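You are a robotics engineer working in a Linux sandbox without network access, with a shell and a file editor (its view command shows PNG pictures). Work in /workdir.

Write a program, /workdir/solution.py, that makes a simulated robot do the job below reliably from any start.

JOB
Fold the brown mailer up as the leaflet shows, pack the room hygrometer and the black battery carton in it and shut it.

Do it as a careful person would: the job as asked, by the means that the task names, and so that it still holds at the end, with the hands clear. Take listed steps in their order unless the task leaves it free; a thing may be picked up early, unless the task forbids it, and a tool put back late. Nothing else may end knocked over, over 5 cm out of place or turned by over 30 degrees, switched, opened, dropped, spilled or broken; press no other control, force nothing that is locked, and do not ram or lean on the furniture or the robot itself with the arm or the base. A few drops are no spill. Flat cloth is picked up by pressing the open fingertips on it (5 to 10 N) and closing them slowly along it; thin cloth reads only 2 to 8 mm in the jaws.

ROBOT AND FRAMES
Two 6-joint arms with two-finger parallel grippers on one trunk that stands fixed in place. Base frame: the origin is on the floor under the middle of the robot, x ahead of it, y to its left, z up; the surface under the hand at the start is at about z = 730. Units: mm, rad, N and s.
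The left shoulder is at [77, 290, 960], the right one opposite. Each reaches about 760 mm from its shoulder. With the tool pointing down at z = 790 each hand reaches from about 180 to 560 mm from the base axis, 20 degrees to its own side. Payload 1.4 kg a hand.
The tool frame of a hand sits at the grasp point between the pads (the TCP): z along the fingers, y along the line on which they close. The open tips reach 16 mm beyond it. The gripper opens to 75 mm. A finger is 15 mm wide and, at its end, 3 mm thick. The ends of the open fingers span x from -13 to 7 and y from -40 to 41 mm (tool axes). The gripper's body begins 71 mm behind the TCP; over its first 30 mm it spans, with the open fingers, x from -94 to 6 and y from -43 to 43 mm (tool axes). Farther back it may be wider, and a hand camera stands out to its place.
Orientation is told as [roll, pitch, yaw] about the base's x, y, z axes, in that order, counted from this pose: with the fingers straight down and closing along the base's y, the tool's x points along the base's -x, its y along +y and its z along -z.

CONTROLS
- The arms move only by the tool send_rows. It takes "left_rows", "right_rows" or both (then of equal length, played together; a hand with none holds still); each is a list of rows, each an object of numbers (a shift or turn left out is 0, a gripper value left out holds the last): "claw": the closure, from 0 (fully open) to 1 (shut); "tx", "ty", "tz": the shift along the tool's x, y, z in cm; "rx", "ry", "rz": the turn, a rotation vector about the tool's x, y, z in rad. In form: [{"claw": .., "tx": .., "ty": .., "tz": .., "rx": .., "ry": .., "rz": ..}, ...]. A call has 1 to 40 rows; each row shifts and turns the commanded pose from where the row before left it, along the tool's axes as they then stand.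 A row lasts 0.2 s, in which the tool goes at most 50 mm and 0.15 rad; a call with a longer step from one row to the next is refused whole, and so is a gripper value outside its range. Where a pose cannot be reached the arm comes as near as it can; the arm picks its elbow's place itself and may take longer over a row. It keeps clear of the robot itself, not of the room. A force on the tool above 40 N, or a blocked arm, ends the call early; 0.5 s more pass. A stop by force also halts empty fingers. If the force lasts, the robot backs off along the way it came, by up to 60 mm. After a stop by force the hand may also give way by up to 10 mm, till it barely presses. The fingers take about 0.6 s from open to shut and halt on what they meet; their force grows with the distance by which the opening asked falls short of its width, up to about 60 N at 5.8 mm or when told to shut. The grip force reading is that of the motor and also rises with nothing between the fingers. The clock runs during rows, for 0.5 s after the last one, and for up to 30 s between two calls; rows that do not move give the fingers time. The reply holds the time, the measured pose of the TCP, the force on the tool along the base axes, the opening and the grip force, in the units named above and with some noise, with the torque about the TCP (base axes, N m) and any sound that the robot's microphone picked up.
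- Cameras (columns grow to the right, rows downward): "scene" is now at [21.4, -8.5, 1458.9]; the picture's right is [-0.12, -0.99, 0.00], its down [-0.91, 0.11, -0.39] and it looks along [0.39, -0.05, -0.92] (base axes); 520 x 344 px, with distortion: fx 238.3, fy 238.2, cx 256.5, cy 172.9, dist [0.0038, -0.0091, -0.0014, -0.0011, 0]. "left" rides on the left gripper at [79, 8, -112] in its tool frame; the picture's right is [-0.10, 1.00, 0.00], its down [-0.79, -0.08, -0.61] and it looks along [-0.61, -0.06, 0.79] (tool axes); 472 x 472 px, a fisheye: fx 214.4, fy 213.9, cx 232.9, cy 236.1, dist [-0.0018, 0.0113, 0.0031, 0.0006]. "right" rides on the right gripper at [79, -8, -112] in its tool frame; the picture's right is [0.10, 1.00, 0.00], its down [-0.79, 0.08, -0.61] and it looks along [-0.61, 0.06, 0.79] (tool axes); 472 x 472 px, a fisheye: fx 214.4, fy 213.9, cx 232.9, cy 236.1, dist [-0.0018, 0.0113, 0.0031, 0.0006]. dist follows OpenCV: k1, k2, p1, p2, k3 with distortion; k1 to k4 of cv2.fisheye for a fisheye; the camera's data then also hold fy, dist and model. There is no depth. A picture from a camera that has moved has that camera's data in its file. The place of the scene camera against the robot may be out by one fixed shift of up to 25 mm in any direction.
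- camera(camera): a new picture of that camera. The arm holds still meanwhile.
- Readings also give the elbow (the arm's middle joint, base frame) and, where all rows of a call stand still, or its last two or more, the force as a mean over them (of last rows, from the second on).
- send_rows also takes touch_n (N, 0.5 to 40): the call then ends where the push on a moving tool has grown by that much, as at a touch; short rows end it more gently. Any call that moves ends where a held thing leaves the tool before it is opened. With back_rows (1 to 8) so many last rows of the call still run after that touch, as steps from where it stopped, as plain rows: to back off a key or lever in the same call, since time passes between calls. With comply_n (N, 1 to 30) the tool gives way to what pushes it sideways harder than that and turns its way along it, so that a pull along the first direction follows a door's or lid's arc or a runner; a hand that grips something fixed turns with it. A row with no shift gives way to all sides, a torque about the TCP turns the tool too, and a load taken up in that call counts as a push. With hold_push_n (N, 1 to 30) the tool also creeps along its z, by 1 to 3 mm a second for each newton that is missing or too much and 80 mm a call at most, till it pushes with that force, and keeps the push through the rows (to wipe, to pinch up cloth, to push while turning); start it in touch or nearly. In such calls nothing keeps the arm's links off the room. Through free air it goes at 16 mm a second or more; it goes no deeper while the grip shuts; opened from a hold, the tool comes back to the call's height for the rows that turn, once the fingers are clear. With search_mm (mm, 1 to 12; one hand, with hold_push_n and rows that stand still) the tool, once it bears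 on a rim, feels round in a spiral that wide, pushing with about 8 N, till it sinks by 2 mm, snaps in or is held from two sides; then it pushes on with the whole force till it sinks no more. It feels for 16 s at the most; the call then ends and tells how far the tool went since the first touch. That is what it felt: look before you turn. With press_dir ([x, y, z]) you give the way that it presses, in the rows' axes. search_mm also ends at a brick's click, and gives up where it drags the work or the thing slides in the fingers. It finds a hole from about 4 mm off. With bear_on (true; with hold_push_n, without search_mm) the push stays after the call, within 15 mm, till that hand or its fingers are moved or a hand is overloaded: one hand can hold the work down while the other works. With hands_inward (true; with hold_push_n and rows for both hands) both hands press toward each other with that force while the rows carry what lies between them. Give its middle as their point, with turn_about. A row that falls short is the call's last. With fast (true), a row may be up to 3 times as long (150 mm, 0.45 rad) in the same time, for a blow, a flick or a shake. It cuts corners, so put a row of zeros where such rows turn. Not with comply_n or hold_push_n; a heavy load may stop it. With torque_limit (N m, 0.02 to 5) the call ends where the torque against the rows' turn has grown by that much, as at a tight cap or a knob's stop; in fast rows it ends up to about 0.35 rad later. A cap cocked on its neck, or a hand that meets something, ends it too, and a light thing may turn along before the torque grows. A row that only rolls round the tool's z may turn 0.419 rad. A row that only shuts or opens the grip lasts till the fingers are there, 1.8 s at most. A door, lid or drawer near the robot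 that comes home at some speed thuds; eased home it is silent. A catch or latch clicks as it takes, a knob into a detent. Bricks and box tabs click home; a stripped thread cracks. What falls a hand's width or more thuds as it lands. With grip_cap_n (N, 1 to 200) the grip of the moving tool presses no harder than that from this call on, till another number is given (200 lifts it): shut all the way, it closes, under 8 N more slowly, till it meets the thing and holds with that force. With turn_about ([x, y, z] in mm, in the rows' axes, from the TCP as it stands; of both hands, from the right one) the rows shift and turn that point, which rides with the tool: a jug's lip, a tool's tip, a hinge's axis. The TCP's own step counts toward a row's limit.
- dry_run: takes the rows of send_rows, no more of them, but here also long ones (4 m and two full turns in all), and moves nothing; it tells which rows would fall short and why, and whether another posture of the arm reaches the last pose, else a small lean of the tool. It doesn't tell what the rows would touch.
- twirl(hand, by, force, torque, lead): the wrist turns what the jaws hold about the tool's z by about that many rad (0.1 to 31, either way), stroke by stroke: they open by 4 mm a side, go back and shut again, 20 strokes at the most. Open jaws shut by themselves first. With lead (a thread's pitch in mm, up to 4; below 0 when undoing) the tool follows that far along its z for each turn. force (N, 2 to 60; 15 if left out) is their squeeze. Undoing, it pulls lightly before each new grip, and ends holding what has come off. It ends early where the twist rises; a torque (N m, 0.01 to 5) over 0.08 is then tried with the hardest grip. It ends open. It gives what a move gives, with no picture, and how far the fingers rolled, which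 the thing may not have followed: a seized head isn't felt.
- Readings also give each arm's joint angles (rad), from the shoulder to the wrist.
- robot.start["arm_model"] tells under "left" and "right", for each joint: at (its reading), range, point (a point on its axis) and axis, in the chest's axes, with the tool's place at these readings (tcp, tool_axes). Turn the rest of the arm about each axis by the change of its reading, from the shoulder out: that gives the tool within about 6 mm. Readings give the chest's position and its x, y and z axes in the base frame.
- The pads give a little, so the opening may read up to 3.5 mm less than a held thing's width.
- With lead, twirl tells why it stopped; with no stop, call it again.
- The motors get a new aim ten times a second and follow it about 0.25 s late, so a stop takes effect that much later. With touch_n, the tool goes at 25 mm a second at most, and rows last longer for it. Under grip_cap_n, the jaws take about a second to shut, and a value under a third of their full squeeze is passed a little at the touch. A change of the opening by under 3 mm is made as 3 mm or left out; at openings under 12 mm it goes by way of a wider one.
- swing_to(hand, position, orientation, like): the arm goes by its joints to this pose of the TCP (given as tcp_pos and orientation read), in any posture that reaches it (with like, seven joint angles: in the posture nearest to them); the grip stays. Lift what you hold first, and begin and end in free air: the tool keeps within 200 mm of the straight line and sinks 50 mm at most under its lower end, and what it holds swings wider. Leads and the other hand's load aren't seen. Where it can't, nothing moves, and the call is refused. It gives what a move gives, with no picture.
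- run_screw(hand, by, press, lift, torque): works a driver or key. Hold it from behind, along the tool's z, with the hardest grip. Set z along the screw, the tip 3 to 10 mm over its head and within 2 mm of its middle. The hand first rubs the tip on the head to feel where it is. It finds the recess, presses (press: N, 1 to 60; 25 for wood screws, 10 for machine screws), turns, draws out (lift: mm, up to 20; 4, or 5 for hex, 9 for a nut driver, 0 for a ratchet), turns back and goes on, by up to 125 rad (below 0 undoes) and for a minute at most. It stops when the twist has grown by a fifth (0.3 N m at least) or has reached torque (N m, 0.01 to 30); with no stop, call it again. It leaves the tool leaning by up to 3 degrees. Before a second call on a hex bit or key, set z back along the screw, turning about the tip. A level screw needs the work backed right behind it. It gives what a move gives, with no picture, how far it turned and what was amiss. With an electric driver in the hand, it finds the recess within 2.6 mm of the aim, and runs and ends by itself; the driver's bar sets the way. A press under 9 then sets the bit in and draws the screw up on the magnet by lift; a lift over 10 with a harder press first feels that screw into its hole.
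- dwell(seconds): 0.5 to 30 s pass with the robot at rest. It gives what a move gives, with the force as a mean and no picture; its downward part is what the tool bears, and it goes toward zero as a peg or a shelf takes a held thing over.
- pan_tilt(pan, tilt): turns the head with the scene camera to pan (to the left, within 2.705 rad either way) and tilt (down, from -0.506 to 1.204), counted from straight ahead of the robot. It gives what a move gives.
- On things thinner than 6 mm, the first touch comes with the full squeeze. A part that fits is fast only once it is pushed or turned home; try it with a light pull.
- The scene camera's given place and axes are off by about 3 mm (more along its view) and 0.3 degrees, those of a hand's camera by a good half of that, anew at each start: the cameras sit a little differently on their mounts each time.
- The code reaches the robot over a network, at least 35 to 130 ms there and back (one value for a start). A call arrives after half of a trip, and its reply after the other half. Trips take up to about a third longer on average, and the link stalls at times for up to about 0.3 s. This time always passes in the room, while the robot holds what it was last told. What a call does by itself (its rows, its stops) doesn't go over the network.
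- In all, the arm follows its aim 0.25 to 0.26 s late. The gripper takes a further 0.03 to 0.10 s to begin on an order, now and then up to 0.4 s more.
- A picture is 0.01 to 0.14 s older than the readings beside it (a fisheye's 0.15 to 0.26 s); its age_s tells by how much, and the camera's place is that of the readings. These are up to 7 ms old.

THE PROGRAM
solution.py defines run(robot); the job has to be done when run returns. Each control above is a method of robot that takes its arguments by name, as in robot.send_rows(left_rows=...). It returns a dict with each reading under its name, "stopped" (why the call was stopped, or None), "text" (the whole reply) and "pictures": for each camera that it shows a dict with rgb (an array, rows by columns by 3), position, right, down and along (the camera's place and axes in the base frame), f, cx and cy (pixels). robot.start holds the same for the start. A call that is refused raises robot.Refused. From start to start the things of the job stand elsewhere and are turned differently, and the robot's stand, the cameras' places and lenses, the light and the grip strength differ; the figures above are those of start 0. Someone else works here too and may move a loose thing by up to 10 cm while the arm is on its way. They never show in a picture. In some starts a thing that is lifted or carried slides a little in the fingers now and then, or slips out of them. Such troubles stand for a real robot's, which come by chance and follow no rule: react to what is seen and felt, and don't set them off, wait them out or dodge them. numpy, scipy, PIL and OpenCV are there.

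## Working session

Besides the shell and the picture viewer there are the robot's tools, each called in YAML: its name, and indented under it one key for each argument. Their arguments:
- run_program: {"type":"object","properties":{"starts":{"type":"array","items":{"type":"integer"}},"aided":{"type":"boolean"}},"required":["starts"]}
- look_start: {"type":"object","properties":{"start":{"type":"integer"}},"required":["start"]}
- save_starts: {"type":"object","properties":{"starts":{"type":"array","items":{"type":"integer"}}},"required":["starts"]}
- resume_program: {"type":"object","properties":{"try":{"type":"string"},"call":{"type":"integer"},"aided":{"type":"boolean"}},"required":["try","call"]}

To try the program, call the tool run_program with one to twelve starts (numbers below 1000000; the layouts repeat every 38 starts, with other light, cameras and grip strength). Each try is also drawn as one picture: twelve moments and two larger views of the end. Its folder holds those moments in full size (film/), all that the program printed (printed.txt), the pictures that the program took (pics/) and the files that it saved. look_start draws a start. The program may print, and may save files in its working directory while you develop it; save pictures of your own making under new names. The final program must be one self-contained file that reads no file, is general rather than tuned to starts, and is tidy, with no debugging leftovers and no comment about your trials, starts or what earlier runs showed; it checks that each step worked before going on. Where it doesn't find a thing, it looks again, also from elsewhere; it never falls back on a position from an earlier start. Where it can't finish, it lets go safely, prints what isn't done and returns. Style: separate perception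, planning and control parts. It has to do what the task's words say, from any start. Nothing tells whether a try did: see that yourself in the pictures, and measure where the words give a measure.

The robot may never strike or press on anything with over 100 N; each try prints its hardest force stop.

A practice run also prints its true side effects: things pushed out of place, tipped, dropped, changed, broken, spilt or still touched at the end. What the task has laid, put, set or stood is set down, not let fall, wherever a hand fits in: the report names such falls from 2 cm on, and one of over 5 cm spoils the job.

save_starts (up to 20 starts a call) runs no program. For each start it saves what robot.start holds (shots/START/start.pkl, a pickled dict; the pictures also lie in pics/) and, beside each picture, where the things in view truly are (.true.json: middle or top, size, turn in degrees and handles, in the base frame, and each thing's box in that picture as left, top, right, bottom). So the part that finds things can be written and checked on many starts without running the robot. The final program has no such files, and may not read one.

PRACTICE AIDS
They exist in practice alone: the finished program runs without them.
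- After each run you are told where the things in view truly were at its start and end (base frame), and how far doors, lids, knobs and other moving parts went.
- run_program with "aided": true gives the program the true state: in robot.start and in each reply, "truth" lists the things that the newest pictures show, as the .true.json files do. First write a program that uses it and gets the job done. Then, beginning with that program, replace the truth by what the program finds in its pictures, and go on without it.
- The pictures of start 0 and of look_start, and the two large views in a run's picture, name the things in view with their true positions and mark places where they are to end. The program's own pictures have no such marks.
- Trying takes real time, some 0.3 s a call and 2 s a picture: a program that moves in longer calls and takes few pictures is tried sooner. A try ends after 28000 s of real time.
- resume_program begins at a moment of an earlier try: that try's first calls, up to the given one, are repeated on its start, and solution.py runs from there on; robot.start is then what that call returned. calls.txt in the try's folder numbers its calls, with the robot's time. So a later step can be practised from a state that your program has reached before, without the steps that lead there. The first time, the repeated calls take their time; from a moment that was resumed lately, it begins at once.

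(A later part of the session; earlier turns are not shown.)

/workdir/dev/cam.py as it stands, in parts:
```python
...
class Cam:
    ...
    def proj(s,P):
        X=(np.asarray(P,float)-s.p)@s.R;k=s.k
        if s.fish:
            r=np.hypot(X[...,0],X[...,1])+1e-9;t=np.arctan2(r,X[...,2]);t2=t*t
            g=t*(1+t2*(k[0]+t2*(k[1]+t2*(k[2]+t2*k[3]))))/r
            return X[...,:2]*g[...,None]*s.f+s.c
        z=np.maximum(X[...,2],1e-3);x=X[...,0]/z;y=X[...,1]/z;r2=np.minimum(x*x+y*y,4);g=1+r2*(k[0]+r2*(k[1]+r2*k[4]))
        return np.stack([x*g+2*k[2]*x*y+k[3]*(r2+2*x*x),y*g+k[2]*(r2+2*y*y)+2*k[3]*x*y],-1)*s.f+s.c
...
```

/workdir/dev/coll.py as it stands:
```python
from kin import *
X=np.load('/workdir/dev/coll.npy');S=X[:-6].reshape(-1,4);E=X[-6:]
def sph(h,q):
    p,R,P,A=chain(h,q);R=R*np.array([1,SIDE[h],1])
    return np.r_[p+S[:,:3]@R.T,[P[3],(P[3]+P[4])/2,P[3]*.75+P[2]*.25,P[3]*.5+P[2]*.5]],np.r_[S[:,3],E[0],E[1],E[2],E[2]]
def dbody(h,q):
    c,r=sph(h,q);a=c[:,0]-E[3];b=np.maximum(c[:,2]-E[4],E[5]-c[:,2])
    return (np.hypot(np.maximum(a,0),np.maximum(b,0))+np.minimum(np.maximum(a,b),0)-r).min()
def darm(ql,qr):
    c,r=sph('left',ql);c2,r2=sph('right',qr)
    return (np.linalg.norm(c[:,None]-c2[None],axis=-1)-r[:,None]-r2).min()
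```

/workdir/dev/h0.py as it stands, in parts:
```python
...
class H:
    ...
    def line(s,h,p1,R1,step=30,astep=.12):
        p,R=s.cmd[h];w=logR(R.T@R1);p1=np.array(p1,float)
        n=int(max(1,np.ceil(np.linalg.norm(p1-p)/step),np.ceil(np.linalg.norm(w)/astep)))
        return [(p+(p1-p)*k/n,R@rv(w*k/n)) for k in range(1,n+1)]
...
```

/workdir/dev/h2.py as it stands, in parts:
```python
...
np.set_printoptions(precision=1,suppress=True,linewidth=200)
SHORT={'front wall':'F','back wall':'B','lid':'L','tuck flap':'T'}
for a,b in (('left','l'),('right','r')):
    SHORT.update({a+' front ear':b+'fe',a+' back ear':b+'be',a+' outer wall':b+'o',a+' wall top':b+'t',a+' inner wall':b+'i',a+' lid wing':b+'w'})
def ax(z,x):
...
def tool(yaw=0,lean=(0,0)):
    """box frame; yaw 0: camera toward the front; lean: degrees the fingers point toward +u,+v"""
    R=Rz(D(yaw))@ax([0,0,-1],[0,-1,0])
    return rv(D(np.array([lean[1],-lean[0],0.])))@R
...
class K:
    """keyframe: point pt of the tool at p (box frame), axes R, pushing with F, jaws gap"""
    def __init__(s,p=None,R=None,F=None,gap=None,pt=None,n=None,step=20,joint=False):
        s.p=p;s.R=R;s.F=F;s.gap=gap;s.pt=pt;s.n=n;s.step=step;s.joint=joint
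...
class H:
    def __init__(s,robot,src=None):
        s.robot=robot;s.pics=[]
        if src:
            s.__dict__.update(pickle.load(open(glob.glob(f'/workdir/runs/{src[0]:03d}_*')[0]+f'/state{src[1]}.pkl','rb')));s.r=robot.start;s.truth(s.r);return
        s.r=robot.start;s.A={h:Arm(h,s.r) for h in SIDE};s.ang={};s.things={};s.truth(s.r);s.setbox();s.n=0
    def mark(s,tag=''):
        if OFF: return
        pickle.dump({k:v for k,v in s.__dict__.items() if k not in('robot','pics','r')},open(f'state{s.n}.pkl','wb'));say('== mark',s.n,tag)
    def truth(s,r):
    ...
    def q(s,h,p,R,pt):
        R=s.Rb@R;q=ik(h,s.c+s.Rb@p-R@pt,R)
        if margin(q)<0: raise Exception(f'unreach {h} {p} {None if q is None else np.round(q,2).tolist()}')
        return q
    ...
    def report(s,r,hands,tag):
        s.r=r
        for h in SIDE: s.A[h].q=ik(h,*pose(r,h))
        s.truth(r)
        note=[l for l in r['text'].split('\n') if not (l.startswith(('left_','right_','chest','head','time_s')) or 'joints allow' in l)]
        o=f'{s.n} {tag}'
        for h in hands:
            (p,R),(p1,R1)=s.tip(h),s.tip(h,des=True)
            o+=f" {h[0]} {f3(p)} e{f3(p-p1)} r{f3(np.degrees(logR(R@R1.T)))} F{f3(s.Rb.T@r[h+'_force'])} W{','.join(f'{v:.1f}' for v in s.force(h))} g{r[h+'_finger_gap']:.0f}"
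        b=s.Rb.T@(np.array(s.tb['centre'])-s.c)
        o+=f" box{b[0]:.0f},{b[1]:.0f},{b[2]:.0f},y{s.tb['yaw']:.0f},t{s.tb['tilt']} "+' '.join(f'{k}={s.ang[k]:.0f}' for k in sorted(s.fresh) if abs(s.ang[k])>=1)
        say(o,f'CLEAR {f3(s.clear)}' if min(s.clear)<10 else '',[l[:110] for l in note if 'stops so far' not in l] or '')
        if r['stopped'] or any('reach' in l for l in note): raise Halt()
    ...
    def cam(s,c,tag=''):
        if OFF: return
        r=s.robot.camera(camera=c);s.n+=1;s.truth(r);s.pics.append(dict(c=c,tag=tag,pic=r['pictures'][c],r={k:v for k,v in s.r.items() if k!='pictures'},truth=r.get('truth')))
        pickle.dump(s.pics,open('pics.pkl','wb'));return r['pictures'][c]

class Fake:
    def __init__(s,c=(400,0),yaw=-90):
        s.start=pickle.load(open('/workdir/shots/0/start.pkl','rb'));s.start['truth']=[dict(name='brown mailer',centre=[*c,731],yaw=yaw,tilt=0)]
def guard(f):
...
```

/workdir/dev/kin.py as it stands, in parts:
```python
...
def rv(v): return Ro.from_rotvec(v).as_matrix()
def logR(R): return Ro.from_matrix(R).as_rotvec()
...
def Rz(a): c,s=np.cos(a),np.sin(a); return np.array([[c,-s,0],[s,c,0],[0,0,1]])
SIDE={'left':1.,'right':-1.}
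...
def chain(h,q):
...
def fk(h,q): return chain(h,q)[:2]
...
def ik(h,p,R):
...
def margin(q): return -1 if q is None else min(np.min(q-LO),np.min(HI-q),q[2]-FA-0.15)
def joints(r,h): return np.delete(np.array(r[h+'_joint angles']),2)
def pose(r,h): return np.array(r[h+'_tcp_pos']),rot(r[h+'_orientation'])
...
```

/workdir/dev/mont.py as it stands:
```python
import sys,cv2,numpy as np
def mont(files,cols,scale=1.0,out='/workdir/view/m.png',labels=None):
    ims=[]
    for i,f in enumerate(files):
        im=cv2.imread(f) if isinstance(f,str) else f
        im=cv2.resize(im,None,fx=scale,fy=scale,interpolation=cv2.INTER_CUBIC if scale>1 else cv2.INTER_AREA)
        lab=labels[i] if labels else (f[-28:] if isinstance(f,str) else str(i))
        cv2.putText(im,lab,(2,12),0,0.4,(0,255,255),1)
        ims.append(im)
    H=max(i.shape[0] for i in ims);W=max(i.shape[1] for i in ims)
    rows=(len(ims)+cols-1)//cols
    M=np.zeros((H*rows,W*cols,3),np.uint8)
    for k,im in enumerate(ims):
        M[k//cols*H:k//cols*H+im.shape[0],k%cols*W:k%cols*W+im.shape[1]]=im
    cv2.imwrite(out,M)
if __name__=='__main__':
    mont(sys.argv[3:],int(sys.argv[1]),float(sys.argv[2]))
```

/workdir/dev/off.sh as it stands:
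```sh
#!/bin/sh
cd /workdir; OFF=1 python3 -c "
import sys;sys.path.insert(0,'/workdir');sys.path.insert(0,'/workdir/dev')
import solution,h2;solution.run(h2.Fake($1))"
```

```bash
cd /workdir/dev; cat > vis.py <<'E'
import numpy as np,cv2,copy
from kin import *
from cam import Cam
from scipy.ndimage import gaussian_filter1d,maximum_filter1d
V=lambda *a:np.array(a,float)
D=np.radians
HALF=1.4
def blank():
    """name -> (parent, hinge start, hinge end, cut outline); flat blank, mm"""
    P={'base':(None,None,None,[(-108.3,-66.5),(108.3,-66.5),(108.3,66.5),(-108.3,66.5)]),
       'F':('base',(104.9,-66.5),(-104.9,-66.5),[(-104.9,-66.5),(-104.9,-129.6),(-11,-129.6),(0,-119),(11,-129.6),(104.9,-129.6),(104.9,-66.5)]),
       'B':('base',(-104.9,66.5),(104.9,66.5),[(104.9,66.5),(104.9,129.4),(-104.9,129.4),(-104.9,66.5)]),
       'L':('B',(-97.1,129.4),(97.1,129.4),[(97.1,129.4),(97.1,259),(-97.1,259),(-97.1,129.4)]),
       'T':('L',(-93,259),(93,259),[(93,259),(93,294),(87,309),(72,315),(-72,315),(-87,309),(-93,294),(-93,259)])}
    ear=[(104.9,127.5),(143,125),(168,111),(168,72),(165,70),(104.9,70)]
    right={'be':('B',ear[::-1]),'fe':('F',[(u,-v) for u,v in ear]),
       'o':('base',[(108.3,-67.8),(171.3,-67.8),(171.3,67.8),(108.3,67.8)]),
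       't':('o',[(171.3,-64),(178.1,-64),(178.1,64),(171.3,64)]),
       'i':('t',[(178.1,-64),(240,-62),(240,62),(178.1,64)]),
       'w':('L',[(97.1,131.5),(112,136),(126,146),(138,160),(147,177),(152,195),(152,233),(97.1,252)])}
    for side,m in (('r',1),('l',-1)):
        for n,(par,o) in right.items():
            o=[(m*u,v) for u,v in o][::m];P[side+n]=(par if par in P else side+par,o[-1],o[0],o)
    return P
PANELS=blank();NAMES=list(PANELS);IDX={n:i for i,n in enumerate(NAMES)}
def frames(ang):
    """rotation and shift of each panel from the flat blank's mid plane into the box frame"""
    R=np.zeros((len(NAMES),3,3));t=np.zeros((len(NAMES),3));R[0]=np.eye(3);t[0,2]=HALF
    for i,(n,(par,a,b,_)) in enumerate(PANELS.items()):
        if par:
            k=IDX[par];a,b=V(*a,0),V(*b,0);d=(b-a)/np.linalg.norm(b-a);th=D(ang.get(n,0.))
            Kx=np.array([[0,0,d[1]],[0,0,-d[0]],[-d[1],d[0],0]]);M=np.eye(3)+np.sin(th)*Kx+(1-np.cos(th))*Kx@Kx
            R[i]=R[k]@M;t[i]=t[k]+R[k]@(a-M@a)
    return R,t
CUT,CREASE,SLOT=0,1,2
def strokes(length=22):
    """short pieces of the outline and of the creases: panel, kind, middle, half chord, outward normal"""
    out=[]
    def add(i,kind,a,b,trim):
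        a,b=V(*a,0),V(*b,0);l=np.linalg.norm(b-a);d=(b-a)/l;a=a+d*trim;l-=2*trim
        if l<11: return
        n=max(1,round(l/length))
        for k in range(n): out.append((i,kind,a+d*l*(k+.5)/n,d*l/n/2,V(d[1],-d[0],0)))
    hinges=[(V(*a),V(*b)) for par,a,b,_ in PANELS.values() if par]
    def on_hinge(a,b):
        m=(V(*a)+V(*b))/2
        return any(abs((m-p)[0]*(q-p)[1]-(m-p)[1]*(q-p)[0])<1e-6 and (m-p)@(m-q)<0 for p,q in hinges)
    for i,(n,(par,a,b,o)) in enumerate(PANELS.items()):
        if not par: continue
        add(i,CREASE,a,b,4)
        for p,q in zip(o,o[1:]):
            if not on_hinge(p,q): add(i,CUT,p,q,1.5)
    for u in (-101.5,101.5):
        for v in (-50,21): add(0,SLOT,(u,v),(u,v+29),2)
    return [np.array(c) for c in zip(*out)]
S_PAN,S_KIND,S_MID,S_HALF,S_OUT=strokes()
MASKS=[]
for n in NAMES:
    m=np.zeros((520,520),np.uint8);cv2.fillPoly(m,[np.round((np.array(PANELS[n][3])+[260,170])*16).astype(np.int32)],1,shift=4);MASKS.append(m)
MASKS=np.array(MASKS,bool)
def hits(R,t,eye,P):
    """for rays from eye through P: the distance past P (mm) at which each panel is met, nan if it isn't"""
    e=np.einsum('kji,kj->ki',R,eye-t);d=P-eye;l=np.linalg.norm(d,axis=1);d=np.einsum('kji,nj->kni',R,d/l[:,None])
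    s=-e[:,2:]/np.where(np.abs(d[...,2])<1e-6,1e-6,d[...,2]);X=np.clip(np.round(e[:,None,:2]+s[...,None]*d[...,:2]+[260,170]),0,519).astype(int)
    return np.where(MASKS[np.arange(len(R))[:,None],X[...,1],X[...,0]]&(s>0),s-l,np.nan)
class View:
    """a picture prepared for edge search; pivot: the point about which its pose may be out"""
    def __init__(s,pic,pivot=None):
        s.cam=Cam(pic);s.p0,s.R0=s.cam.p.copy(),s.cam.R.copy();s.pivot=s.p0 if pivot is None else pivot
        rgb=pic['rgb'].astype(np.float32);g=(rgb[...,0]+rgb[...,1])/2;s.log=np.log(g+2)
        b=cv2.GaussianBlur(rgb,(0,0),1);warm=np.log((b[...,0]+4)/(b[...,2]+4));bright=np.percentile(g[g>15],75)
        ref=np.median(warm[(g>.7*bright)&(warm>np.percentile(warm[g>.7*bright],50))])
        ok=(b[...,0]>.27*bright)&(warm>ref-.22)&((b[...,0]>.5*bright)|(warm>ref-.1))
        s.ok=cv2.erode(ok.astype(np.uint8),np.ones((3,3),np.uint8)).astype(np.float32)
    def place(s,box,err):
        """camera in the box frame; box: x, y, yaw; err: shift and turn about the pivot, base axes"""
        Rb=Rz(box[2]);E=rv(err[3:]);s.cam.R=Rb.T@E@s.R0;s.cam.p=Rb.T@(s.pivot+E@(s.p0-s.pivot)+err[:3]-V(box[0],box[1],730));return s.cam
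def sample(img,uv): return cv2.remap(img,*(uv[...,k].reshape(len(uv),-1).astype(np.float32) for k in (0,1)),cv2.INTER_LINEAR).reshape(uv.shape[:-1])
STEP=.5
def responses(view,cam,ang,reach,skip=()):
    """visible strokes: flat points, image normals and how much each offset along the normal looks like the stroke"""
    R,t=frames(ang);Rs,ts=R[S_PAN],t[S_PAN];mv=lambda X:np.einsum('nij,nj->ni',Rs,X)
    mid=mv(S_MID)+ts;half=mv(S_HALF);out=mv(S_OUT);nrm=Rs[:,:,2];ray=mid-cam.p;ray/=np.linalg.norm(ray,axis=1)[:,None]
    side=np.cross(ray,half);side/=np.linalg.norm(side,axis=1)[:,None];side*=np.sign((side*out).sum(1)+1e-9)[:,None]
    fold=np.array([ang.get(n,0.) for n in NAMES])[S_PAN];facing=-(ray*nrm).sum(1);cut=S_KIND==CUT
    lift=np.where(cut,np.sign((side*nrm).sum(1)),np.sign(facing))*HALF
    flat=S_MID+lift[:,None]*V(0,0,1);mid=mv(flat)+ts
    n=len(mid);h=hits(R,t,cam.p,np.r_[mid-half*.8,mid+half*.8,mid+side*4]).reshape(len(R),3,n);h[S_PAN,:,np.arange(n)]=np.nan
    parent=np.array([IDX.get(PANELS[k][0],0) for k in NAMES])[S_PAN]
    before=h[:,:2]<-np.where(cut,2.5,5);hidden=before.any((0,1));backed=(~np.isnan(h[:,2])).any(0)
    uv=cam.proj(mid[:,None]+half[:,None]*np.linspace(-.9,.9,7)[None,:,None]);chord=uv[:,-1]-uv[:,0];px=np.linalg.norm(chord,axis=1)
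    nn=np.c_[-chord[:,1],chord[:,0]]/(px[:,None]+1e-9);across=((cam.proj(mid+side)-uv[:,3])*nn).sum(1);nn*=np.sign(across)[:,None]
    H,W=view.log.shape;inside=(uv.min((1,2))>2)&(uv[...,0].max(1)<W-3)&(uv[...,1].max(1)<H-3)
    use=~hidden&inside&(px>3)&(cut|(np.abs(facing)>.25))&~np.isin(S_PAN,[IDX[k] for k in skip])
    use&=~((S_KIND==CREASE)&(fold>25)&(facing<0))
    k=np.flatnonzero(use);pad=16;o=np.arange(-reach/STEP-pad,reach/STEP+pad+.1)*STEP
    at=uv[k][:,None]+nn[k][:,None,None]*o[None,:,None,None]
    p=sample(view.log,at).mean(2);good=sample(view.ok,at).min(2)>.5
    sm=lambda w:gaussian_filter1d(p,w/STEP,axis=1)
    g=sm(.6);step=np.roll(g,-3,1)-np.roll(g,3,1);thin=np.minimum(np.roll(g,-4,1),np.roll(g,4,1))-g
    width=np.clip(np.abs(across*facing)[k]*3.5,1.5,6);band=np.zeros_like(p)
    for w in (2,3,5):
        m=np.abs(np.log(width/w))<.3 if w==3 else (width<=2.23 if w==2 else width>=4.04);g=sm(w*.35)[m];d=int(w/STEP);a,b=np.roll(g,-d,1),np.roll(g,d,1)
        band[m]=(a+b)/2-g-.3*np.abs(a-b)
    anyedge=np.tanh(np.maximum(np.abs(step),1.5*thin)/.12)*.8
    r=np.where((cut&~backed)[k,None],np.tanh(np.maximum(step,-.3*step)/.16),np.where(((S_KIND==CREASE)&(fold<=25))[k,None],np.tanh(np.maximum(band,0)/.05),anyedge))
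    r=np.where((S_KIND==SLOT)[k,None],np.tanh(np.maximum(band,0)/.1)*.6,r)
    clear=~maximum_filter1d(~good,9,axis=1);r=np.where(clear,r,NEUTRAL)[:,pad:-pad];keep=clear[:,pad:-pad].mean(1)>.3
    k=k[keep];return k,flat[k],nn[k],r[keep],np.minimum(px[k]/14,1)**.5
NEUTRAL=.25
def project(view,x,ang,free,k,flat):
    R,t=frames({**ang,**dict(zip(free,x[9:]))});return view.place(x[:3],x[3:9]).proj(np.einsum('nij,nj->ni',R[S_PAN[k]],flat)+t[S_PAN[k]])
def fit(view,x0,sigma,ang,free=(),skip=(),rounds=(22,8,4),gain=3.):
    """most likely box pose (3), camera error (6) and free fold angles, with normal priors x0, sigma"""
    rng=np.random.default_rng(0);z=np.zeros(len(x0));cov=np.eye(len(x0))
    for reach in rounds:
        x=x0+z*sigma;now={**ang,**dict(zip(free,x[9:]))}
        k,flat,nn,r,w=responses(view,view.place(x[:3],x[3:9]),now,reach,skip)
        if len(k)<6: return x,0.,cov*sigma*sigma[:,None],None
        uv=project(view,x,ang,free,k,flat)
        J=np.array([((project(view,x+e*.02,ang,free,k,flat)-uv)*nn).sum(1)/.02 for e in np.diag(sigma)]).T
        mu=np.zeros(len(z));rows=np.arange(len(k));mid=reach/STEP
        cov=np.linalg.inv(np.eye(len(z))+J.T@J/len(k)/(reach/4)**2*3)
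        for it in range(14):
            spread=np.sqrt(np.median(np.einsum('ni,ij,nj->n',J,cov,J)));blur=max(spread*.35,.3)/STEP
            rs=gaussian_filter1d(maximum_filter1d(r,2*int(blur)+1,axis=1),blur*.7,axis=1);rs[:,[0,-1]]=NEUTRAL*.5
            dz=mu+rng.standard_normal((900,len(z)))@np.linalg.cholesky(cov+1e-9*np.eye(len(z))).T;dz[0]=mu
            score=gain*(rs[rows,np.clip(np.round(dz@J.T/STEP+mid),0,2*mid).astype(int)]*w).sum(1)-((z+dz)**2).sum(1)/2
            top=dz[np.argsort(-score)[:70]];cov=.25*cov+.75*(top-mu).T@(top-mu)/len(top);mu=top.mean(0)
        o=(np.arange(r.shape[1])-mid)*STEP
        for width in (1.5,1.2,1,1):
            p=r**3*np.exp(-((o-(J@mu)[:,None])/width)**2/2)+1e-9;p[r==NEUTRAL]=1e-9;seen=(p*o).sum(1)/p.sum(1);ww=w*np.minimum(p.max(1)*4,1)/.8**2
            A=np.eye(len(z))+J.T@(J*ww[:,None]);mu=np.linalg.solve(A,J.T@(ww*seen)-z)
        z=z+mu
    got=r[rows,np.clip(np.round(J@mu/STEP+mid),0,2*mid).astype(int)];seen=got!=NEUTRAL
    return x0+z*sigma,float((got*w)[seen].sum()/(w[seen].sum()+2)),np.linalg.inv(A)*sigma*sigma[:,None],(k[seen],got[seen],w[seen])
def draw(view,x,ang,free=(),scale=2,gamma=1):
    now={**ang,**dict(zip(free,x[9:]))};cam=view.place(x[:3],x[3:9]);k,flat,nn,r,w=responses(view,cam,now,2);R,t=frames(now)
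    im=cv2.resize(view.cam.rgb[...,::-1],None,fx=scale,fy=scale,interpolation=cv2.INTER_CUBIC)
    for i,f,rr in zip(k,flat,r):
        uv=(cam.proj(np.array([f-S_HALF[i]*.5,f+S_HALF[i]*.5])@R[S_PAN[i]].T+t[S_PAN[i]])+.5)*scale-.5;v=rr[3:6].max()
        cv2.line(im,*(tuple(np.round(a*16).astype(int)) for a in uv),(255,0,0) if v==NEUTRAL else (0,200,0) if v>.4 else (0,0,255),1,cv2.LINE_AA,4)
    return im
E
cat > t8.py <<'E'
import pickle,json,time,sys
from vis import *
from mont import mont
np.set_printoptions(precision=1,suppress=True,linewidth=160)
ims=[];lab=[]
for s in map(int,sys.argv[1:]):
    d=pickle.load(open(f'/workdir/shots/{s}/start.pkl','rb'));t=json.load(open(f'/workdir/shots/{s}/pics/000_scene.true.json'))
    t=[x for x in (t if isinstance(t,list) else t['things']) if x['name']=='brown mailer'][0];o=f'{s}'
    for h in SIDE:
        v=View(d['pictures'][h],pose(d,h)[0]);x0=V(*t['centre'][:2],D(t['yaw']),0,0,0,0,0,0);t0=time.time()
        x,q,cov,_=fit(v,x0,V(.3,.3,.003,4,4,4,.04,.04,.05),{},rounds=(30,14,6,4))
        o+=f" | q{q:.2f} n{len(_[0]) if _ else 0} dp{f'{x[3:6]}'} dR{np.degrees(x[6:9])}"
        ims.append(draw(v,x,{})[:640]);lab.append(f'{s}{h} {q:.2f}')
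    print(o,'%.1fs'%(time.time()-t0))
mont(ims[:6],2,.9,labels=lab)
E
python3 t8.py 0 1 2 3 4 5 6 7 8 9 10 11 24 33
```

```text
0 | q0.60 n182 dp[-1.5 -2.9  2.1] dR[ 0.2 -3.3 -2.8] | q0.52 n181 dp[-1.9  1.  -1.2] dR[ 0.4 -1.8  4.1] 0.2s
1 | q0.51 n165 dp[2.  5.3 1.9] dR[ 1.5  2.  -1.2] | q0.48 n159 dp[-0.7  5.6  2. ] dR[ 2.4 -1.   3.2] 0.2s
2 | q0.58 n168 dp[-1.7  8.7  0.8] dR[1.8 2.9 3.4] | q0.56 n176 dp[-0.1 -3.3  1.2] dR[-1.5 -1.   2.3] 0.2s
3 | q0.48 n167 dp[0.1 0.8 1.3] dR[ 1.7  0.6 -0.6] | q0.25 n115 dp[0.9 1.6 0.9] dR[-0.8 -2.5  0.2] 0.1s
4 | q0.62 n160 dp[3.5 3.4 0.4] dR[-0.3  3.6 -0.7] | q0.57 n177 dp[-0.1 -0.8  0. ] dR[-0.3  0.1 -3.5] 0.2s
5 | q0.59 n134 dp[ 4.5 -5.5 -0.8] dR[-2.2  1.3  1.3] | q0.55 n164 dp[ 1.4  1.2 -3.9] dR[-0.9  0.2 -1.2] 0.2s
6 | q0.50 n174 dp[-1.5  2.4 -0.3] dR[0.3 1.  2.3] | q0.47 n167 dp[ 6.4 10.1  0.7] dR[ 3.   3.3 -2.6] 0.2s
7 | q0.55 n176 dp[ 1.1  0.6 -2.5] dR[ 0.  -1.7  2.2] | q0.45 n172 dp[-2.3  3.3 -3.2] dR[ 0.8 -1.9 -1.8] 0.2s
8 | q0.59 n175 dp[ 1.8 -0.9  0.3] dR[ 0.3 -1.   0.9] | q0.64 n153 dp[0.3 8.8 1.8] dR[1.8 1.4 2.7] 0.1s
9 | q0.60 n140 dp[1.1 0.7 0.6] dR[-0.2  0.7 -1.5] | q0.56 n154 dp[-0.8  3.2  0.2] dR[0.5 0.4 1.7] 0.1s
10 | q0.54 n169 dp[ 3.3  3.3 -0.1] dR[1.8 1.6 4.7] | q0.49 n158 dp[ 5.3 -0.4 -5.2] dR[-1.5 -2.4  3.8] 0.2s
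11 | q0.54 n172 dp[-2.1  0.3  0.9] dR[ 0.8 -0.4  3.6] | q0.54 n157 dp[ 3.1 -9.4 -1.2] dR[-4.3  1.   1.5] 0.2s
24 | q0.47 n168 dp[ 7.6  0.3 -1.3] dR[ 1.8 -5.6 -2.1] | q0.53 n172 dp[ 0.3 -8.5 -2. ] dR[-4.   3.5 -1.3] 0.2s
33 | q0.51 n180 dp[ 4.3  5.3 -0.8] dR[ 1.   0.7 -0.2] | q0.58 n171 dp[ 2.8 -4.7 -4.1] dR[-2.6  0.3 -1.6] 0.2s
```

View /workdir/view/m.png

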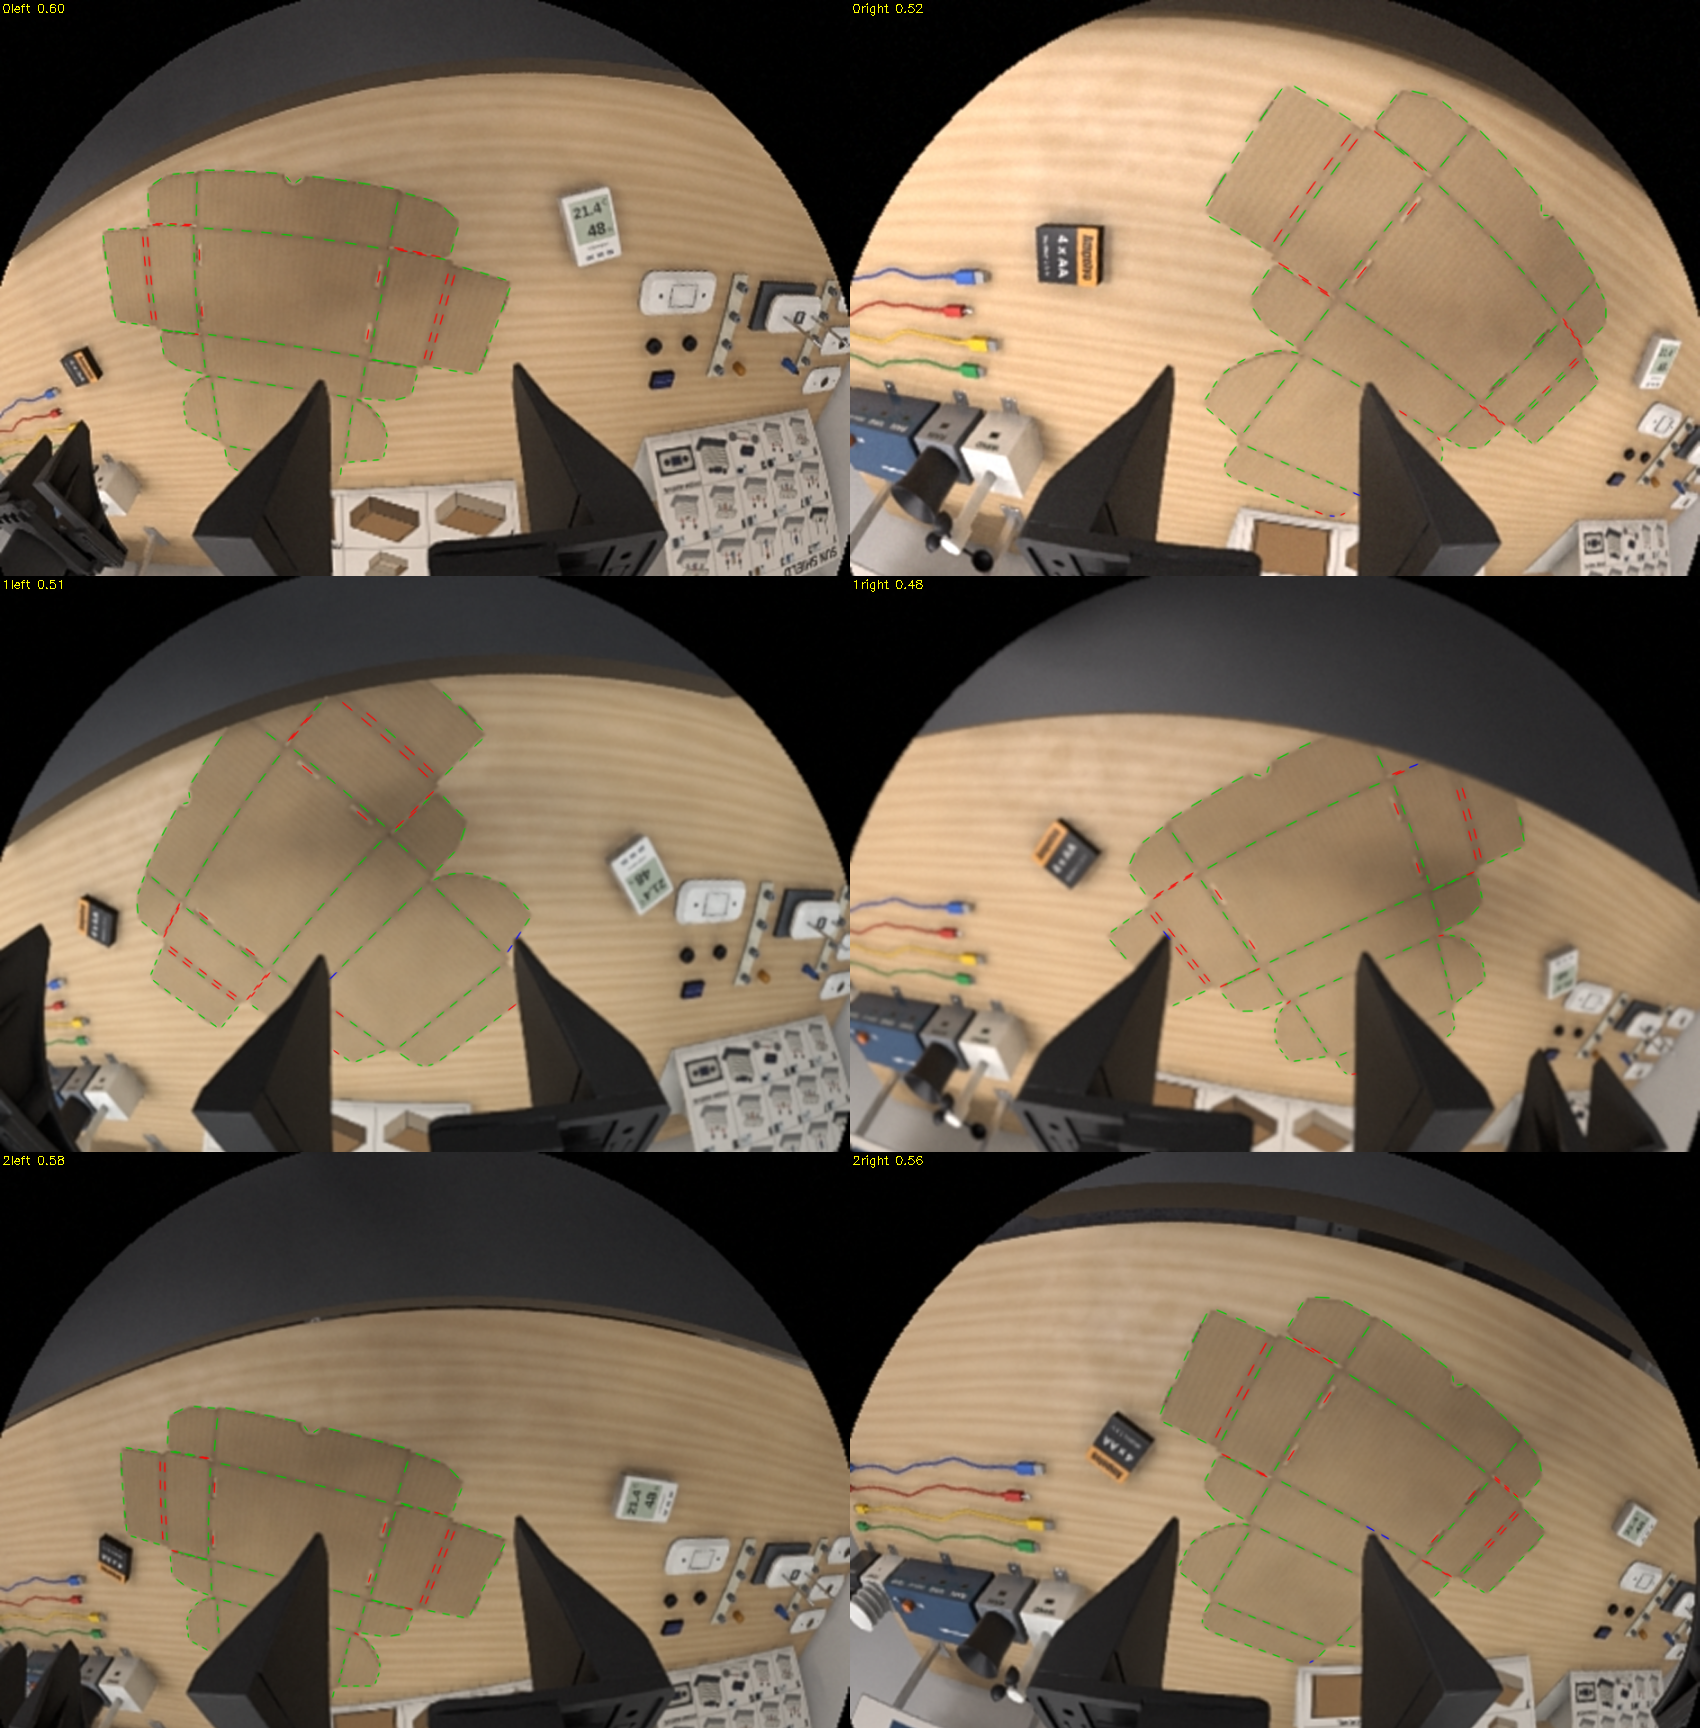

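```bash
cd /workdir/dev; python3 - <<'E'
import re
s=open('vis.py').read()
s=s.replace("""        add(i,CREASE,a,b,4)
""","""        if n[1:]=='t': add(i,WIDE,V(*a)*V(1.02,1),V(*b)*V(1.02,1),4)
        elif n[1:]!='i': add(i,CREASE,a,b,4)
""").replace("CUT,CREASE,SLOT=0,1,2","CUT,CREASE,WIDE=0,1,2").replace("""    for u in (-101.5,101.5):
        for v in (-50,21): add(0,SLOT,(u,v),(u,v+29),2)
""","").replace("""    r=np.where((S_KIND==SLOT)[k,None],np.tanh(np.maximum(band,0)/.1)*.6,r)
""","").replace("[k]*3.5,1.5,6)","[k]*np.where(S_KIND[k]==WIDE,8,3.5),1.5,9)").replace("""    for w in (2,3,5):
        m=np.abs(np.log(width/w))<.3 if w==3 else (width<=2.23 if w==2 else width>=4.04);g=""","""    for j,w in enumerate((2,3,5,8)):
        m=np.digitize(width,(2.4,3.9,6.3))==j;g=""").replace("((S_KIND==CREASE)&(fold<=25))","(~cut&(fold<=25))").replace("use&=~((S_KIND==CREASE)&(fold>25)&(facing<0))","use&=~(~cut&(fold>25)&((facing<0)|(S_KIND==WIDE)))")
open('vis.py','w').write(s)
E
cat > t9.py <<'E'
import pickle
from vis import *
np.set_printoptions(precision=1,suppress=True,linewidth=160)
L=pickle.load(open('/workdir/runs/006_start0/log.pkl','rb'))['pics']
for i in list(range(7))+list(range(8,13)):
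    h=L[i]['c'];r=L[i]['r'];v=View(L[i]['pic'],pose(r,h)[0])
    x,q,cov,_=fit(v,V(339,-16,D(-112),0,0,0,0,0,0),V(.01,.01,.0001,6,6,5,.05,.05,.05),{},rounds=(30,14,6,4))
    qq=joints(r,h);dq=np.linalg.solve(jac(h,qq),x[3:9])
    print(i,h,'%.2f'%q,len(_[0]),pose(r,h)[0].round(),'dp',x[3:6],'dR',np.degrees(x[6:9]),'dq',np.degrees(dq),'sd',np.sqrt(np.diag(cov))[3:6])
E
python3 t9.py
```

```text
0 right 0.58 145 [ 302. -201.  836.] dp [-1.9  1.2 -1.5] dR [ 0.4 -1.9  4.1] dq [ 1.  -1.6  2.1 -2.5  0.2 -3.1] sd [0.4 0.3 0.4]
1 right 0.53 126 [290. -92. 833.] dp [-1.7  2.5 -0.7] dR [ 0.7 -1.8  4.2] dq [ 1.2 -1.1  1.5 -2.3  0.5 -3. ] sd [0.3 0.4 0.4]
2 right 0.56 136 [ 398. -149.  833.] dp [-2.   2.5 -0.1] dR [ 0.4 -1.7  4.1] dq [ 0.9 -1.5  2.2 -2.4  0.2 -3.1] sd [0.3 0.3 0.4]
3 right 0.55 89 [ 522. -167.  837.] dp [-3.   2.2 -0. ] dR [ 0.1 -1.2  4.1] dq [ 0.6 -2.6  4.8 -3.5 -0.1 -3.5] sd [0.6 0.4 0.5]
4 right 0.55 42 [ 595. -101.  837.] dp [-3.5 -1.5  1.9] dR [-1.  -1.   3.8] dq [ 0.1 -3.   5.7 -3.9 -0.5 -3.9] sd [0.9 1.2 0.5]
5 right 0.55 149 [405. -50. 896.] dp [-2.4  3.2 -0.2] dR [-0.4 -1.4  3.9] dq [ 1.1 -0.9  1.5 -1.7  0.9 -2.9] sd [0.5 0.7 0.3]
6 right 0.55 106 [ 326. -171.  764.] dp [-1.7  2.4 -1.4] dR [ 0.2 -1.7  4.5] dq [ 1.3 -1.   1.8 -2.4  0.6 -3.2] sd [0.2 0.2 0.2]
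8 left 0.60 136 [342. 150. 838.] dp [ 0.4 -1.5  1.5] dR [ 0.3 -3.1 -2.9] dq [ 1.3 -2.2  2.4 -2.9  1.6 -1.7] sd [0.4 0.4 0.6]
9 left 0.64 136 [291.  62. 832.] dp [-1.8 -3.3  0.8] dR [-0.4 -3.4 -2.8] dq [ 1.7 -2.2  2.5 -3.1  1.9 -1.1] sd [0.3 0.5 0.4]
10 left 0.61 101 [470. 150. 836.] dp [-2.9 -4.   0. ] dR [ 0.7 -3.4 -2.7] dq [ 1.4 -3.9  6.7 -5.7  1.7 -1.4] sd [0.5 0.3 0.5]
11 left 0.60 64 [556.  50. 837.] dp [-5.8 -3.4  4.8] dR [ 1.3 -2.6 -1.9] dq [ 1.3 -5.6 10.2 -6.5  2.  -1.4] sd [0.5 0.4 0.6]
12 left 0.61 142 [406.  52. 892.] dp [-2.6 -3.3  1.3] dR [ 0.3 -3.1 -2.6] dq [ 1.4 -2.7  4.  -3.8  1.9 -1.3] sd [0.6 0.6 0.4]
```

```bash
cd /workdir/dev; cat > h3.py <<'E'
import numpy as np,pickle,os,glob
from vis import *
import coll
OFF=bool(os.environ.get('OFF'))
np.set_printoptions(precision=1,suppress=True,linewidth=200)
SHORT={'front wall':'F','back wall':'B','lid':'L','tuck flap':'T'}
for a,b in (('left','l'),('right','r')):
    SHORT.update({a+' front ear':b+'fe',a+' back ear':b+'be',a+' outer wall':b+'o',a+' wall top':b+'t',a+' inner wall':b+'i',a+' lid wing':b+'w'})
PLAY=V(.004,.020,.015,.012,.011,.009);STIFF=V(78,75,75,15,13,10)
TIP=V(1,0,16);up=V(0,0,1);OTHER={'left':'right','right':'left'}
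def tool(yaw=0,lean=(0,0)):
    """box frame; yaw 0: camera toward the front; lean: degrees the fingers point toward +u,+v"""
    return rv(D(V(lean[1],-lean[0],0)))@Rz(D(yaw))@np.array([[0,-1,0],[-1,0,0],[0,0,-1.]])
def f3(v): return ','.join(f'{x:.0f}' for x in v)
def say(*a): print(*a) if OFF else print(*a,file=open('log.txt','a'))
class Halt(Exception): pass
class K:
    """keyframe: point pt of the tool at p (box frame), axes R, pushing with F, jaws gap"""
    def __init__(s,p=None,R=None,F=None,gap=None,pt=None,n=None,step=20,joint=False):
        s.p=p;s.R=R;s.F=F;s.gap=gap;s.pt=pt;s.n=n;s.step=step;s.joint=joint
class Arm:
    def __init__(s,h,r):
        s.h=h;s.cmd=pose(r,h);s.q=ik(h,*s.cmd);s.des=s.q.copy();s.tot=s.q.copy();s.s=np.zeros(6);s.gap=75;s.F=np.zeros(3);s.pt=TIP
        s.err=np.zeros(6);s.mean=np.zeros(6);s.looks=0;s.bias=np.zeros(6)
    def true(s,q): p,R=fk(s.h,q);return p+R@s.err[:3],R@rv(s.err[3:])
    def joints(s,p,R): R=R@rv(-s.err[3:]);return ik(s.h,p-R@s.err[:3],R)
    def aim(s,q,F,pt):
        p,R,P,A=chain(s.h,q);tot=q+s.bias+np.cross(A,p+R@pt-P)@F/1000/STIFF
        s.s=np.clip(s.s+(tot-s.tot)/.002,-1,1);s.tot=tot;s.des=q;s.F=F;s.pt=pt
        return fk(s.h,tot+s.s*PLAY)
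    def row(s,p1,R1,gap):
        p,R=s.cmd;t=R.T@(p1-p)/10;w=logR(R.T@R1);s.cmd=(p1,R1);s.gap=gap
        return {k:float(v) for k,v in dict(tx=t[0],ty=t[1],tz=t[2],rx=w[0],ry=w[1],rz=w[2],claw=1-gap/75).items()}
class H:
    def __init__(s,robot,src=None):
        s.robot=robot;s.pics=[]
        if src:
            s.__dict__.update(pickle.load(open(glob.glob(f'/workdir/runs/{src[0]:03d}_*')[0]+f'/state{src[1]}.pkl','rb')));s.r=robot.start
            if not OFF: s.truth(s.r)
            return
        s.r=robot.start;s.A={h:Arm(h,s.r) for h in SIDE};s.ang={};s.est={};s.things={};s.truth(s.r);s.setbox();s.n=0
        if not OFF:
            for h in SIDE: s.see(h,s.r,sbox=(.5,.3))
    def mark(s,tag=''):
        if OFF: return
        pickle.dump({k:v for k,v in s.__dict__.items() if k not in('robot','pics','r')},open(f'state{s.n}.pkl','wb'));say('== mark',s.n,tag)
    def truth(s,r):
        s.fresh=[]
        for t in r.get('truth') or []:
            s.things[t['name']]=t
            if t['name']=='brown mailer': s.tb=t
            elif 'now' in t and t['name'].startswith('brown'): s.ang[SHORT[t['name'][13:]]]=t['now'];s.fresh.append(SHORT[t['name'][13:]])
    def setbox(s,b=None):
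        s.box=V(*s.tb['centre'][:2],D(s.tb['yaw'])) if b is None else V(*b);s.c=V(*s.box[:2],730);s.Rb=Rz(s.box[2])
    def tip(s,h,pt=None,des=False):
        A=s.A[h];p,R=A.true(A.des if des else A.q);return s.Rb.T@(p+R@(A.pt if pt is None else V(*pt))-s.c),s.Rb.T@R
    def q(s,h,p,R,pt):
        R=s.Rb@R;q=s.A[h].joints(s.c+s.Rb@p-R@pt,R)
        if margin(q)<0: raise Exception(f'unreach {h} {p} {None if q is None else np.round(q,2).tolist()}')
        return q
    def path(s,h,keys):
        A=s.A[h];q=A.des;F=A.F;gap=A.gap;pt=A.pt;out=[]
        for k in keys:
            pt=pt if k.pt is None else V(*k.pt);p,R=A.true(q);p,R=s.Rb.T@(p+R@pt-s.c),s.Rb.T@R
            p1=p if k.p is None else V(*k.p);R1=R if k.R is None else k.R;F1=F if k.F is None else s.Rb@V(*k.F);w=logR(R.T@R1);gap=gap if k.gap is None else k.gap
            q1=s.q(h,p1,R1,pt)
            if k.joint: A.bias=np.zeros(6)
            n=k.n or int(np.ceil(max(1e-9,np.linalg.norm(p1-p)/(35 if k.joint else k.step),np.linalg.norm(w)/.12,np.linalg.norm(F1-F)/5,np.abs(q1-q).max()/.12 if k.joint else 0)))
            for t in np.arange(1,n+1)/n: out.append((q+(q1-q)*t if k.joint else s.q(h,p+(p1-p)*t,R@rv(w*t),pt),F+(F1-F)*t,pt,gap))
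            q,F=q1,F1
        return out
    def rows(s,plans,hold=1):
        n=max(len(v) for v in plans.values())+hold;rows={h:[] for h in plans};s.clear=V(999,999,999)
        for i in range(n):
            st={h:v[min(i,len(v)-1)] for h,v in plans.items()};aim={h:s.A[h].aim(*st[h][:3]) for h in plans}
            qc={h:s.A[h].tot+s.A[h].s*PLAY for h in SIDE};s.clear=np.minimum(s.clear,[min(coll.dbody(h,qc[h]) for h in plans),coll.darm(qc['left'],qc['right']),100*min(margin(qc[h]) for h in plans)])
            m=int(np.ceil(max(1e-9,*(max(np.linalg.norm(aim[h][0]-s.A[h].cmd[0])/49,np.linalg.norm(logR(s.A[h].cmd[1].T@aim[h][1]))/.147) for h in plans))))
            for h in plans:
                p,R=s.A[h].cmd;w=logR(R.T@aim[h][1])
                rows[h]+=[s.A[h].row(p+(aim[h][0]-p)*t,R@rv(w*t),st[h][3]) for t in np.arange(1,m+1)/m]
        return rows
    def do(s,tag='',hold=1,left=None,right=None,**kw):
        keys={h:(k if isinstance(k,list) else [k]) for h,k in (('left',left),('right',right)) if k}
        rows=s.rows({h:s.path(h,k) for h,k in keys.items()},hold)
        if OFF:
            for h in SIDE: s.A[h].q=s.A[h].des
            if tag and min(s.clear)<float(os.environ.get('CL',25)): say(tag,'clear',f3(s.clear),*(f3(s.tip(h)[0]) for h in keys))
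            return
        for i in range(0,len(next(iter(rows.values()))),40):
            r=s.robot.send_rows(**{h+'_rows':v[i:i+40] for h,v in rows.items()},**kw);s.n+=1
            s.report(r,keys,tag)
        return r
    def go(s,h,*keys,tag='',hold=1,**kw): return s.do(tag,hold,**{h:list(keys)},**kw)
    def trim(s,h,*keys,**kw):
        A=s.A[h];A.bias=A.bias+np.clip(A.des-A.q,-.02,.02)*.8;return s.go(h,*(keys or [K()]),**kw)
    def state(s):
        b=s.Rb.T@(np.array(s.tb['centre'])-s.c);new={k:round(s.ang[k]) for k in sorted(s.fresh)};old=s.__dict__.setdefault('shown',{})
        o=f" box{b[0]:.0f},{b[1]:.0f},{b[2]:.0f},y{s.tb['yaw']-np.degrees(s.box[2]):.0f}"+(f",t{s.tb['tilt']} " if s.tb['tilt'] else ' ')+' '.join(f'{k}={v}' for k,v in new.items() if v!=old.get(k,0));old.update(new);return o
    def report(s,r,hands,tag):
        s.r=r
        for h in SIDE: s.A[h].q=ik(h,*pose(r,h))
        s.truth(r)
        note=[l for l in r['text'].split('\n') if not (l.startswith(('left_','right_','chest','head','time_s')) or 'joints allow' in l or 'stops so far' in l)]
        o=f'{s.n} {tag}'
        for h in hands:
            (p,R),(p1,R1)=s.tip(h),s.tip(h,des=True)
            o+=f" {h[0]} {f3(p)} e{f3(p-p1)} r{f3(np.degrees(logR(R@R1.T)))} F{f3(s.Rb.T@r[h+'_force'])} g{r[h+'_finger_gap']:.0f}"
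        if tag or note: say(o+s.state(),f'CLEAR {f3(s.clear)}' if min(s.clear)<10 else '',[l[:110] for l in note] or '')
        if r['stopped'] or any('reach' in l for l in note): raise Halt()
    def force(s,h):
        A=s.A[h];p,R,P,a=chain(h,A.q);J=np.cross(a,p+R@A.pt-P)/1000;w=1/(PLAY*STIFF)
        return s.Rb.T@np.linalg.lstsq(J*w[:,None],(A.tot-A.q)*STIFF*w,rcond=None)[0]
    def gap(s,h,nominal): return nominal if OFF else s.r[h+'_finger_gap']
    def cam(s,c,tag=''):
        if OFF: return
        r=s.robot.camera(camera=c);s.n+=1;s.truth(r);s.pics.append(dict(c=c,n=s.n,tag=tag,pic=r['pictures'][c],r={k:v for k,v in s.r.items() if k!='pictures'},ang=dict(s.ang),tb=s.tb,box=s.box,err=s.A[c].err if c in SIDE else None))
        pickle.dump(s.pics,open('pics.pkl','wb'));return r
    def look(s,h,free={},sbox=(3,1),tag=''):
        if not OFF: return s.see(h,{**s.r,'pictures':s.cam(h,tag)['pictures']},free,sbox,tag)
    def see(s,h,r,free={},sbox=(3,1),tag=''):
        A=s.A[h];p,R=pose(r,h);v=View(r['pictures'][h],p);first=A.looks==0;s.est=dict(s.ang)
        sig=V(sbox[0],sbox[0],D(sbox[1]),*[5 if first else 2.5]*3,*[D(2.8 if first else 1.2)]*3,*free.values())
        x0=V(*s.box,*(R@A.mean[:3]),*(R@A.mean[3:]),*[s.est[k] for k in free])
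        x,q,cov,used=fit(v,x0,sig,s.est,list(free),rounds=(30,14,6,4) if first or sbox[0]>6 else (16,7,4))
        if q>.33:
            s.setbox(x[:3]);A.err=np.r_[R.T@x[3:6],R.T@x[6:9]];A.looks+=1;A.mean=A.mean+(A.err-A.mean)*max(1/A.looks,.2)
        say(f"{s.n} look {h[0]} {tag} q{q:.2f} n{len(used[0]) if used else 0} E{f3(A.err[:3])}/{np.degrees(A.err[3:])} tip {f3(s.tip(h)[0])}"+s.state(),*(f'{k}~{a:.0f}({s.ang[k]:.0f})' for k,a in zip(free,x[9:])))
        cv2.imwrite(f'fit{s.n:03d}{h[0]}.png',draw(v,x,s.est,list(free)))
class Fake:
    def __init__(s,c=(400,0),yaw=-90):
        s.start=pickle.load(open('/workdir/shots/0/start.pkl','rb'));s.start['truth']=[dict(name='brown mailer',centre=[*c,731],yaw=yaw,tilt=0)]
def guard(f):
    def run(robot):
        try: f(robot)
        except Halt: pass
        except Exception as e:
            if OFF: raise
            import traceback;say(traceback.format_exc()[-500:])
    return run
E
sed -i 's/h2/h3/g' off.sh
cat > st3.py <<'E'
from h3 import *
def seat(s,h,p,R,pt,axis,dn=18,lean=2.):
    """both open fingertips down, the load just tipped to the outer one"""
    s.go(h,K(p+up*14,R(lean),step=15),tag='hover');s.look(h)
    s.trim(h,K(p+up*6,R(lean)))
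    s.go(h,K(p,n=2),K(F=-up*dn,n=5),tag='press')
    if OFF: return 0
    m=lambda:(s.Rb.T@s.r[h+'_wrist_torque'])@axis
    o=f'   lean {lean}:{m():.2f}'
    for k in range(5):
        if m()>0: break
        lean+=1.5;s.go(h,K(R=R(lean)));o+=f' {lean}:{m():.2f}'
    for k in range(10):
        if m()<-.012*dn: break
        lean-=.8;s.go(h,K(R=R(lean)));o+=f' {lean:.1f}:{m():.2f}'
    say(o);return lean
def frontwall(s,h='left',u=-55,sl=15,top=46):
    out=V(0,-1,0);axis=np.cross(out,up);R0=tool(-90*SIDE[h],(sl*SIDE[h],0));sg=-np.sign(R0[:,1]@out);x=-5;dn=18
    R=lambda a:rv(axis*D(a))@R0
    p=V(u,-60.5,2.8);pt=(x,37.5*sg,16)
    s.go(h,K(p+up*40,R(2),(0,0,0),75,pt,joint=True),tag='front')
    seat(s,h,p,R,pt,axis)
    s.look(h,sbox=(1,.3))
    for st in range(2):
        s.go(h,K(gap=0,n=4),grip_cap_n=10,tag='squeeze')
        g=s.gap(h,66);p1=s.tip(h,(x,sg*g/2,16),True)[0]
        for a in (15,30,top): s.go(h,K(p1,R(a),pt=(x,sg*g/2,16)),tag=f'lift{a}',hold=0)
        s.go(h,K(F=-up*3,n=2),K(p1,gap=75,pt=pt,n=3),K(p+up*8,F=(0,0,0)),tag='open')
        s.go(h,K(R=R(5)),tag='back');s.look(h,{'F':5})
        s.trim(h,K(p,n=2),K(F=-up*dn),tag='press')
        s.mark()
E
cat > ../solution.py <<'E'
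import sys; sys.path.insert(0,'/workdir/dev')
from st3 import *
@guard
def run(robot):
    s=H(robot)
    s.go('right',K((260,0,150),tool(30),joint=True))
    frontwall(s)
    s.cam('scene')
E
sh off.sh "(359,28),-87"
```

```text
front clear 43,153,17 -55,-61,43
press clear 12,178,68 -55,-61,3
squeeze clear 12,200,68 -55,-61,3
press clear 19,173,73 -55,-60,3
squeeze clear 19,195,73 -55,-60,3
press clear 19,173,73 -55,-60,3
```

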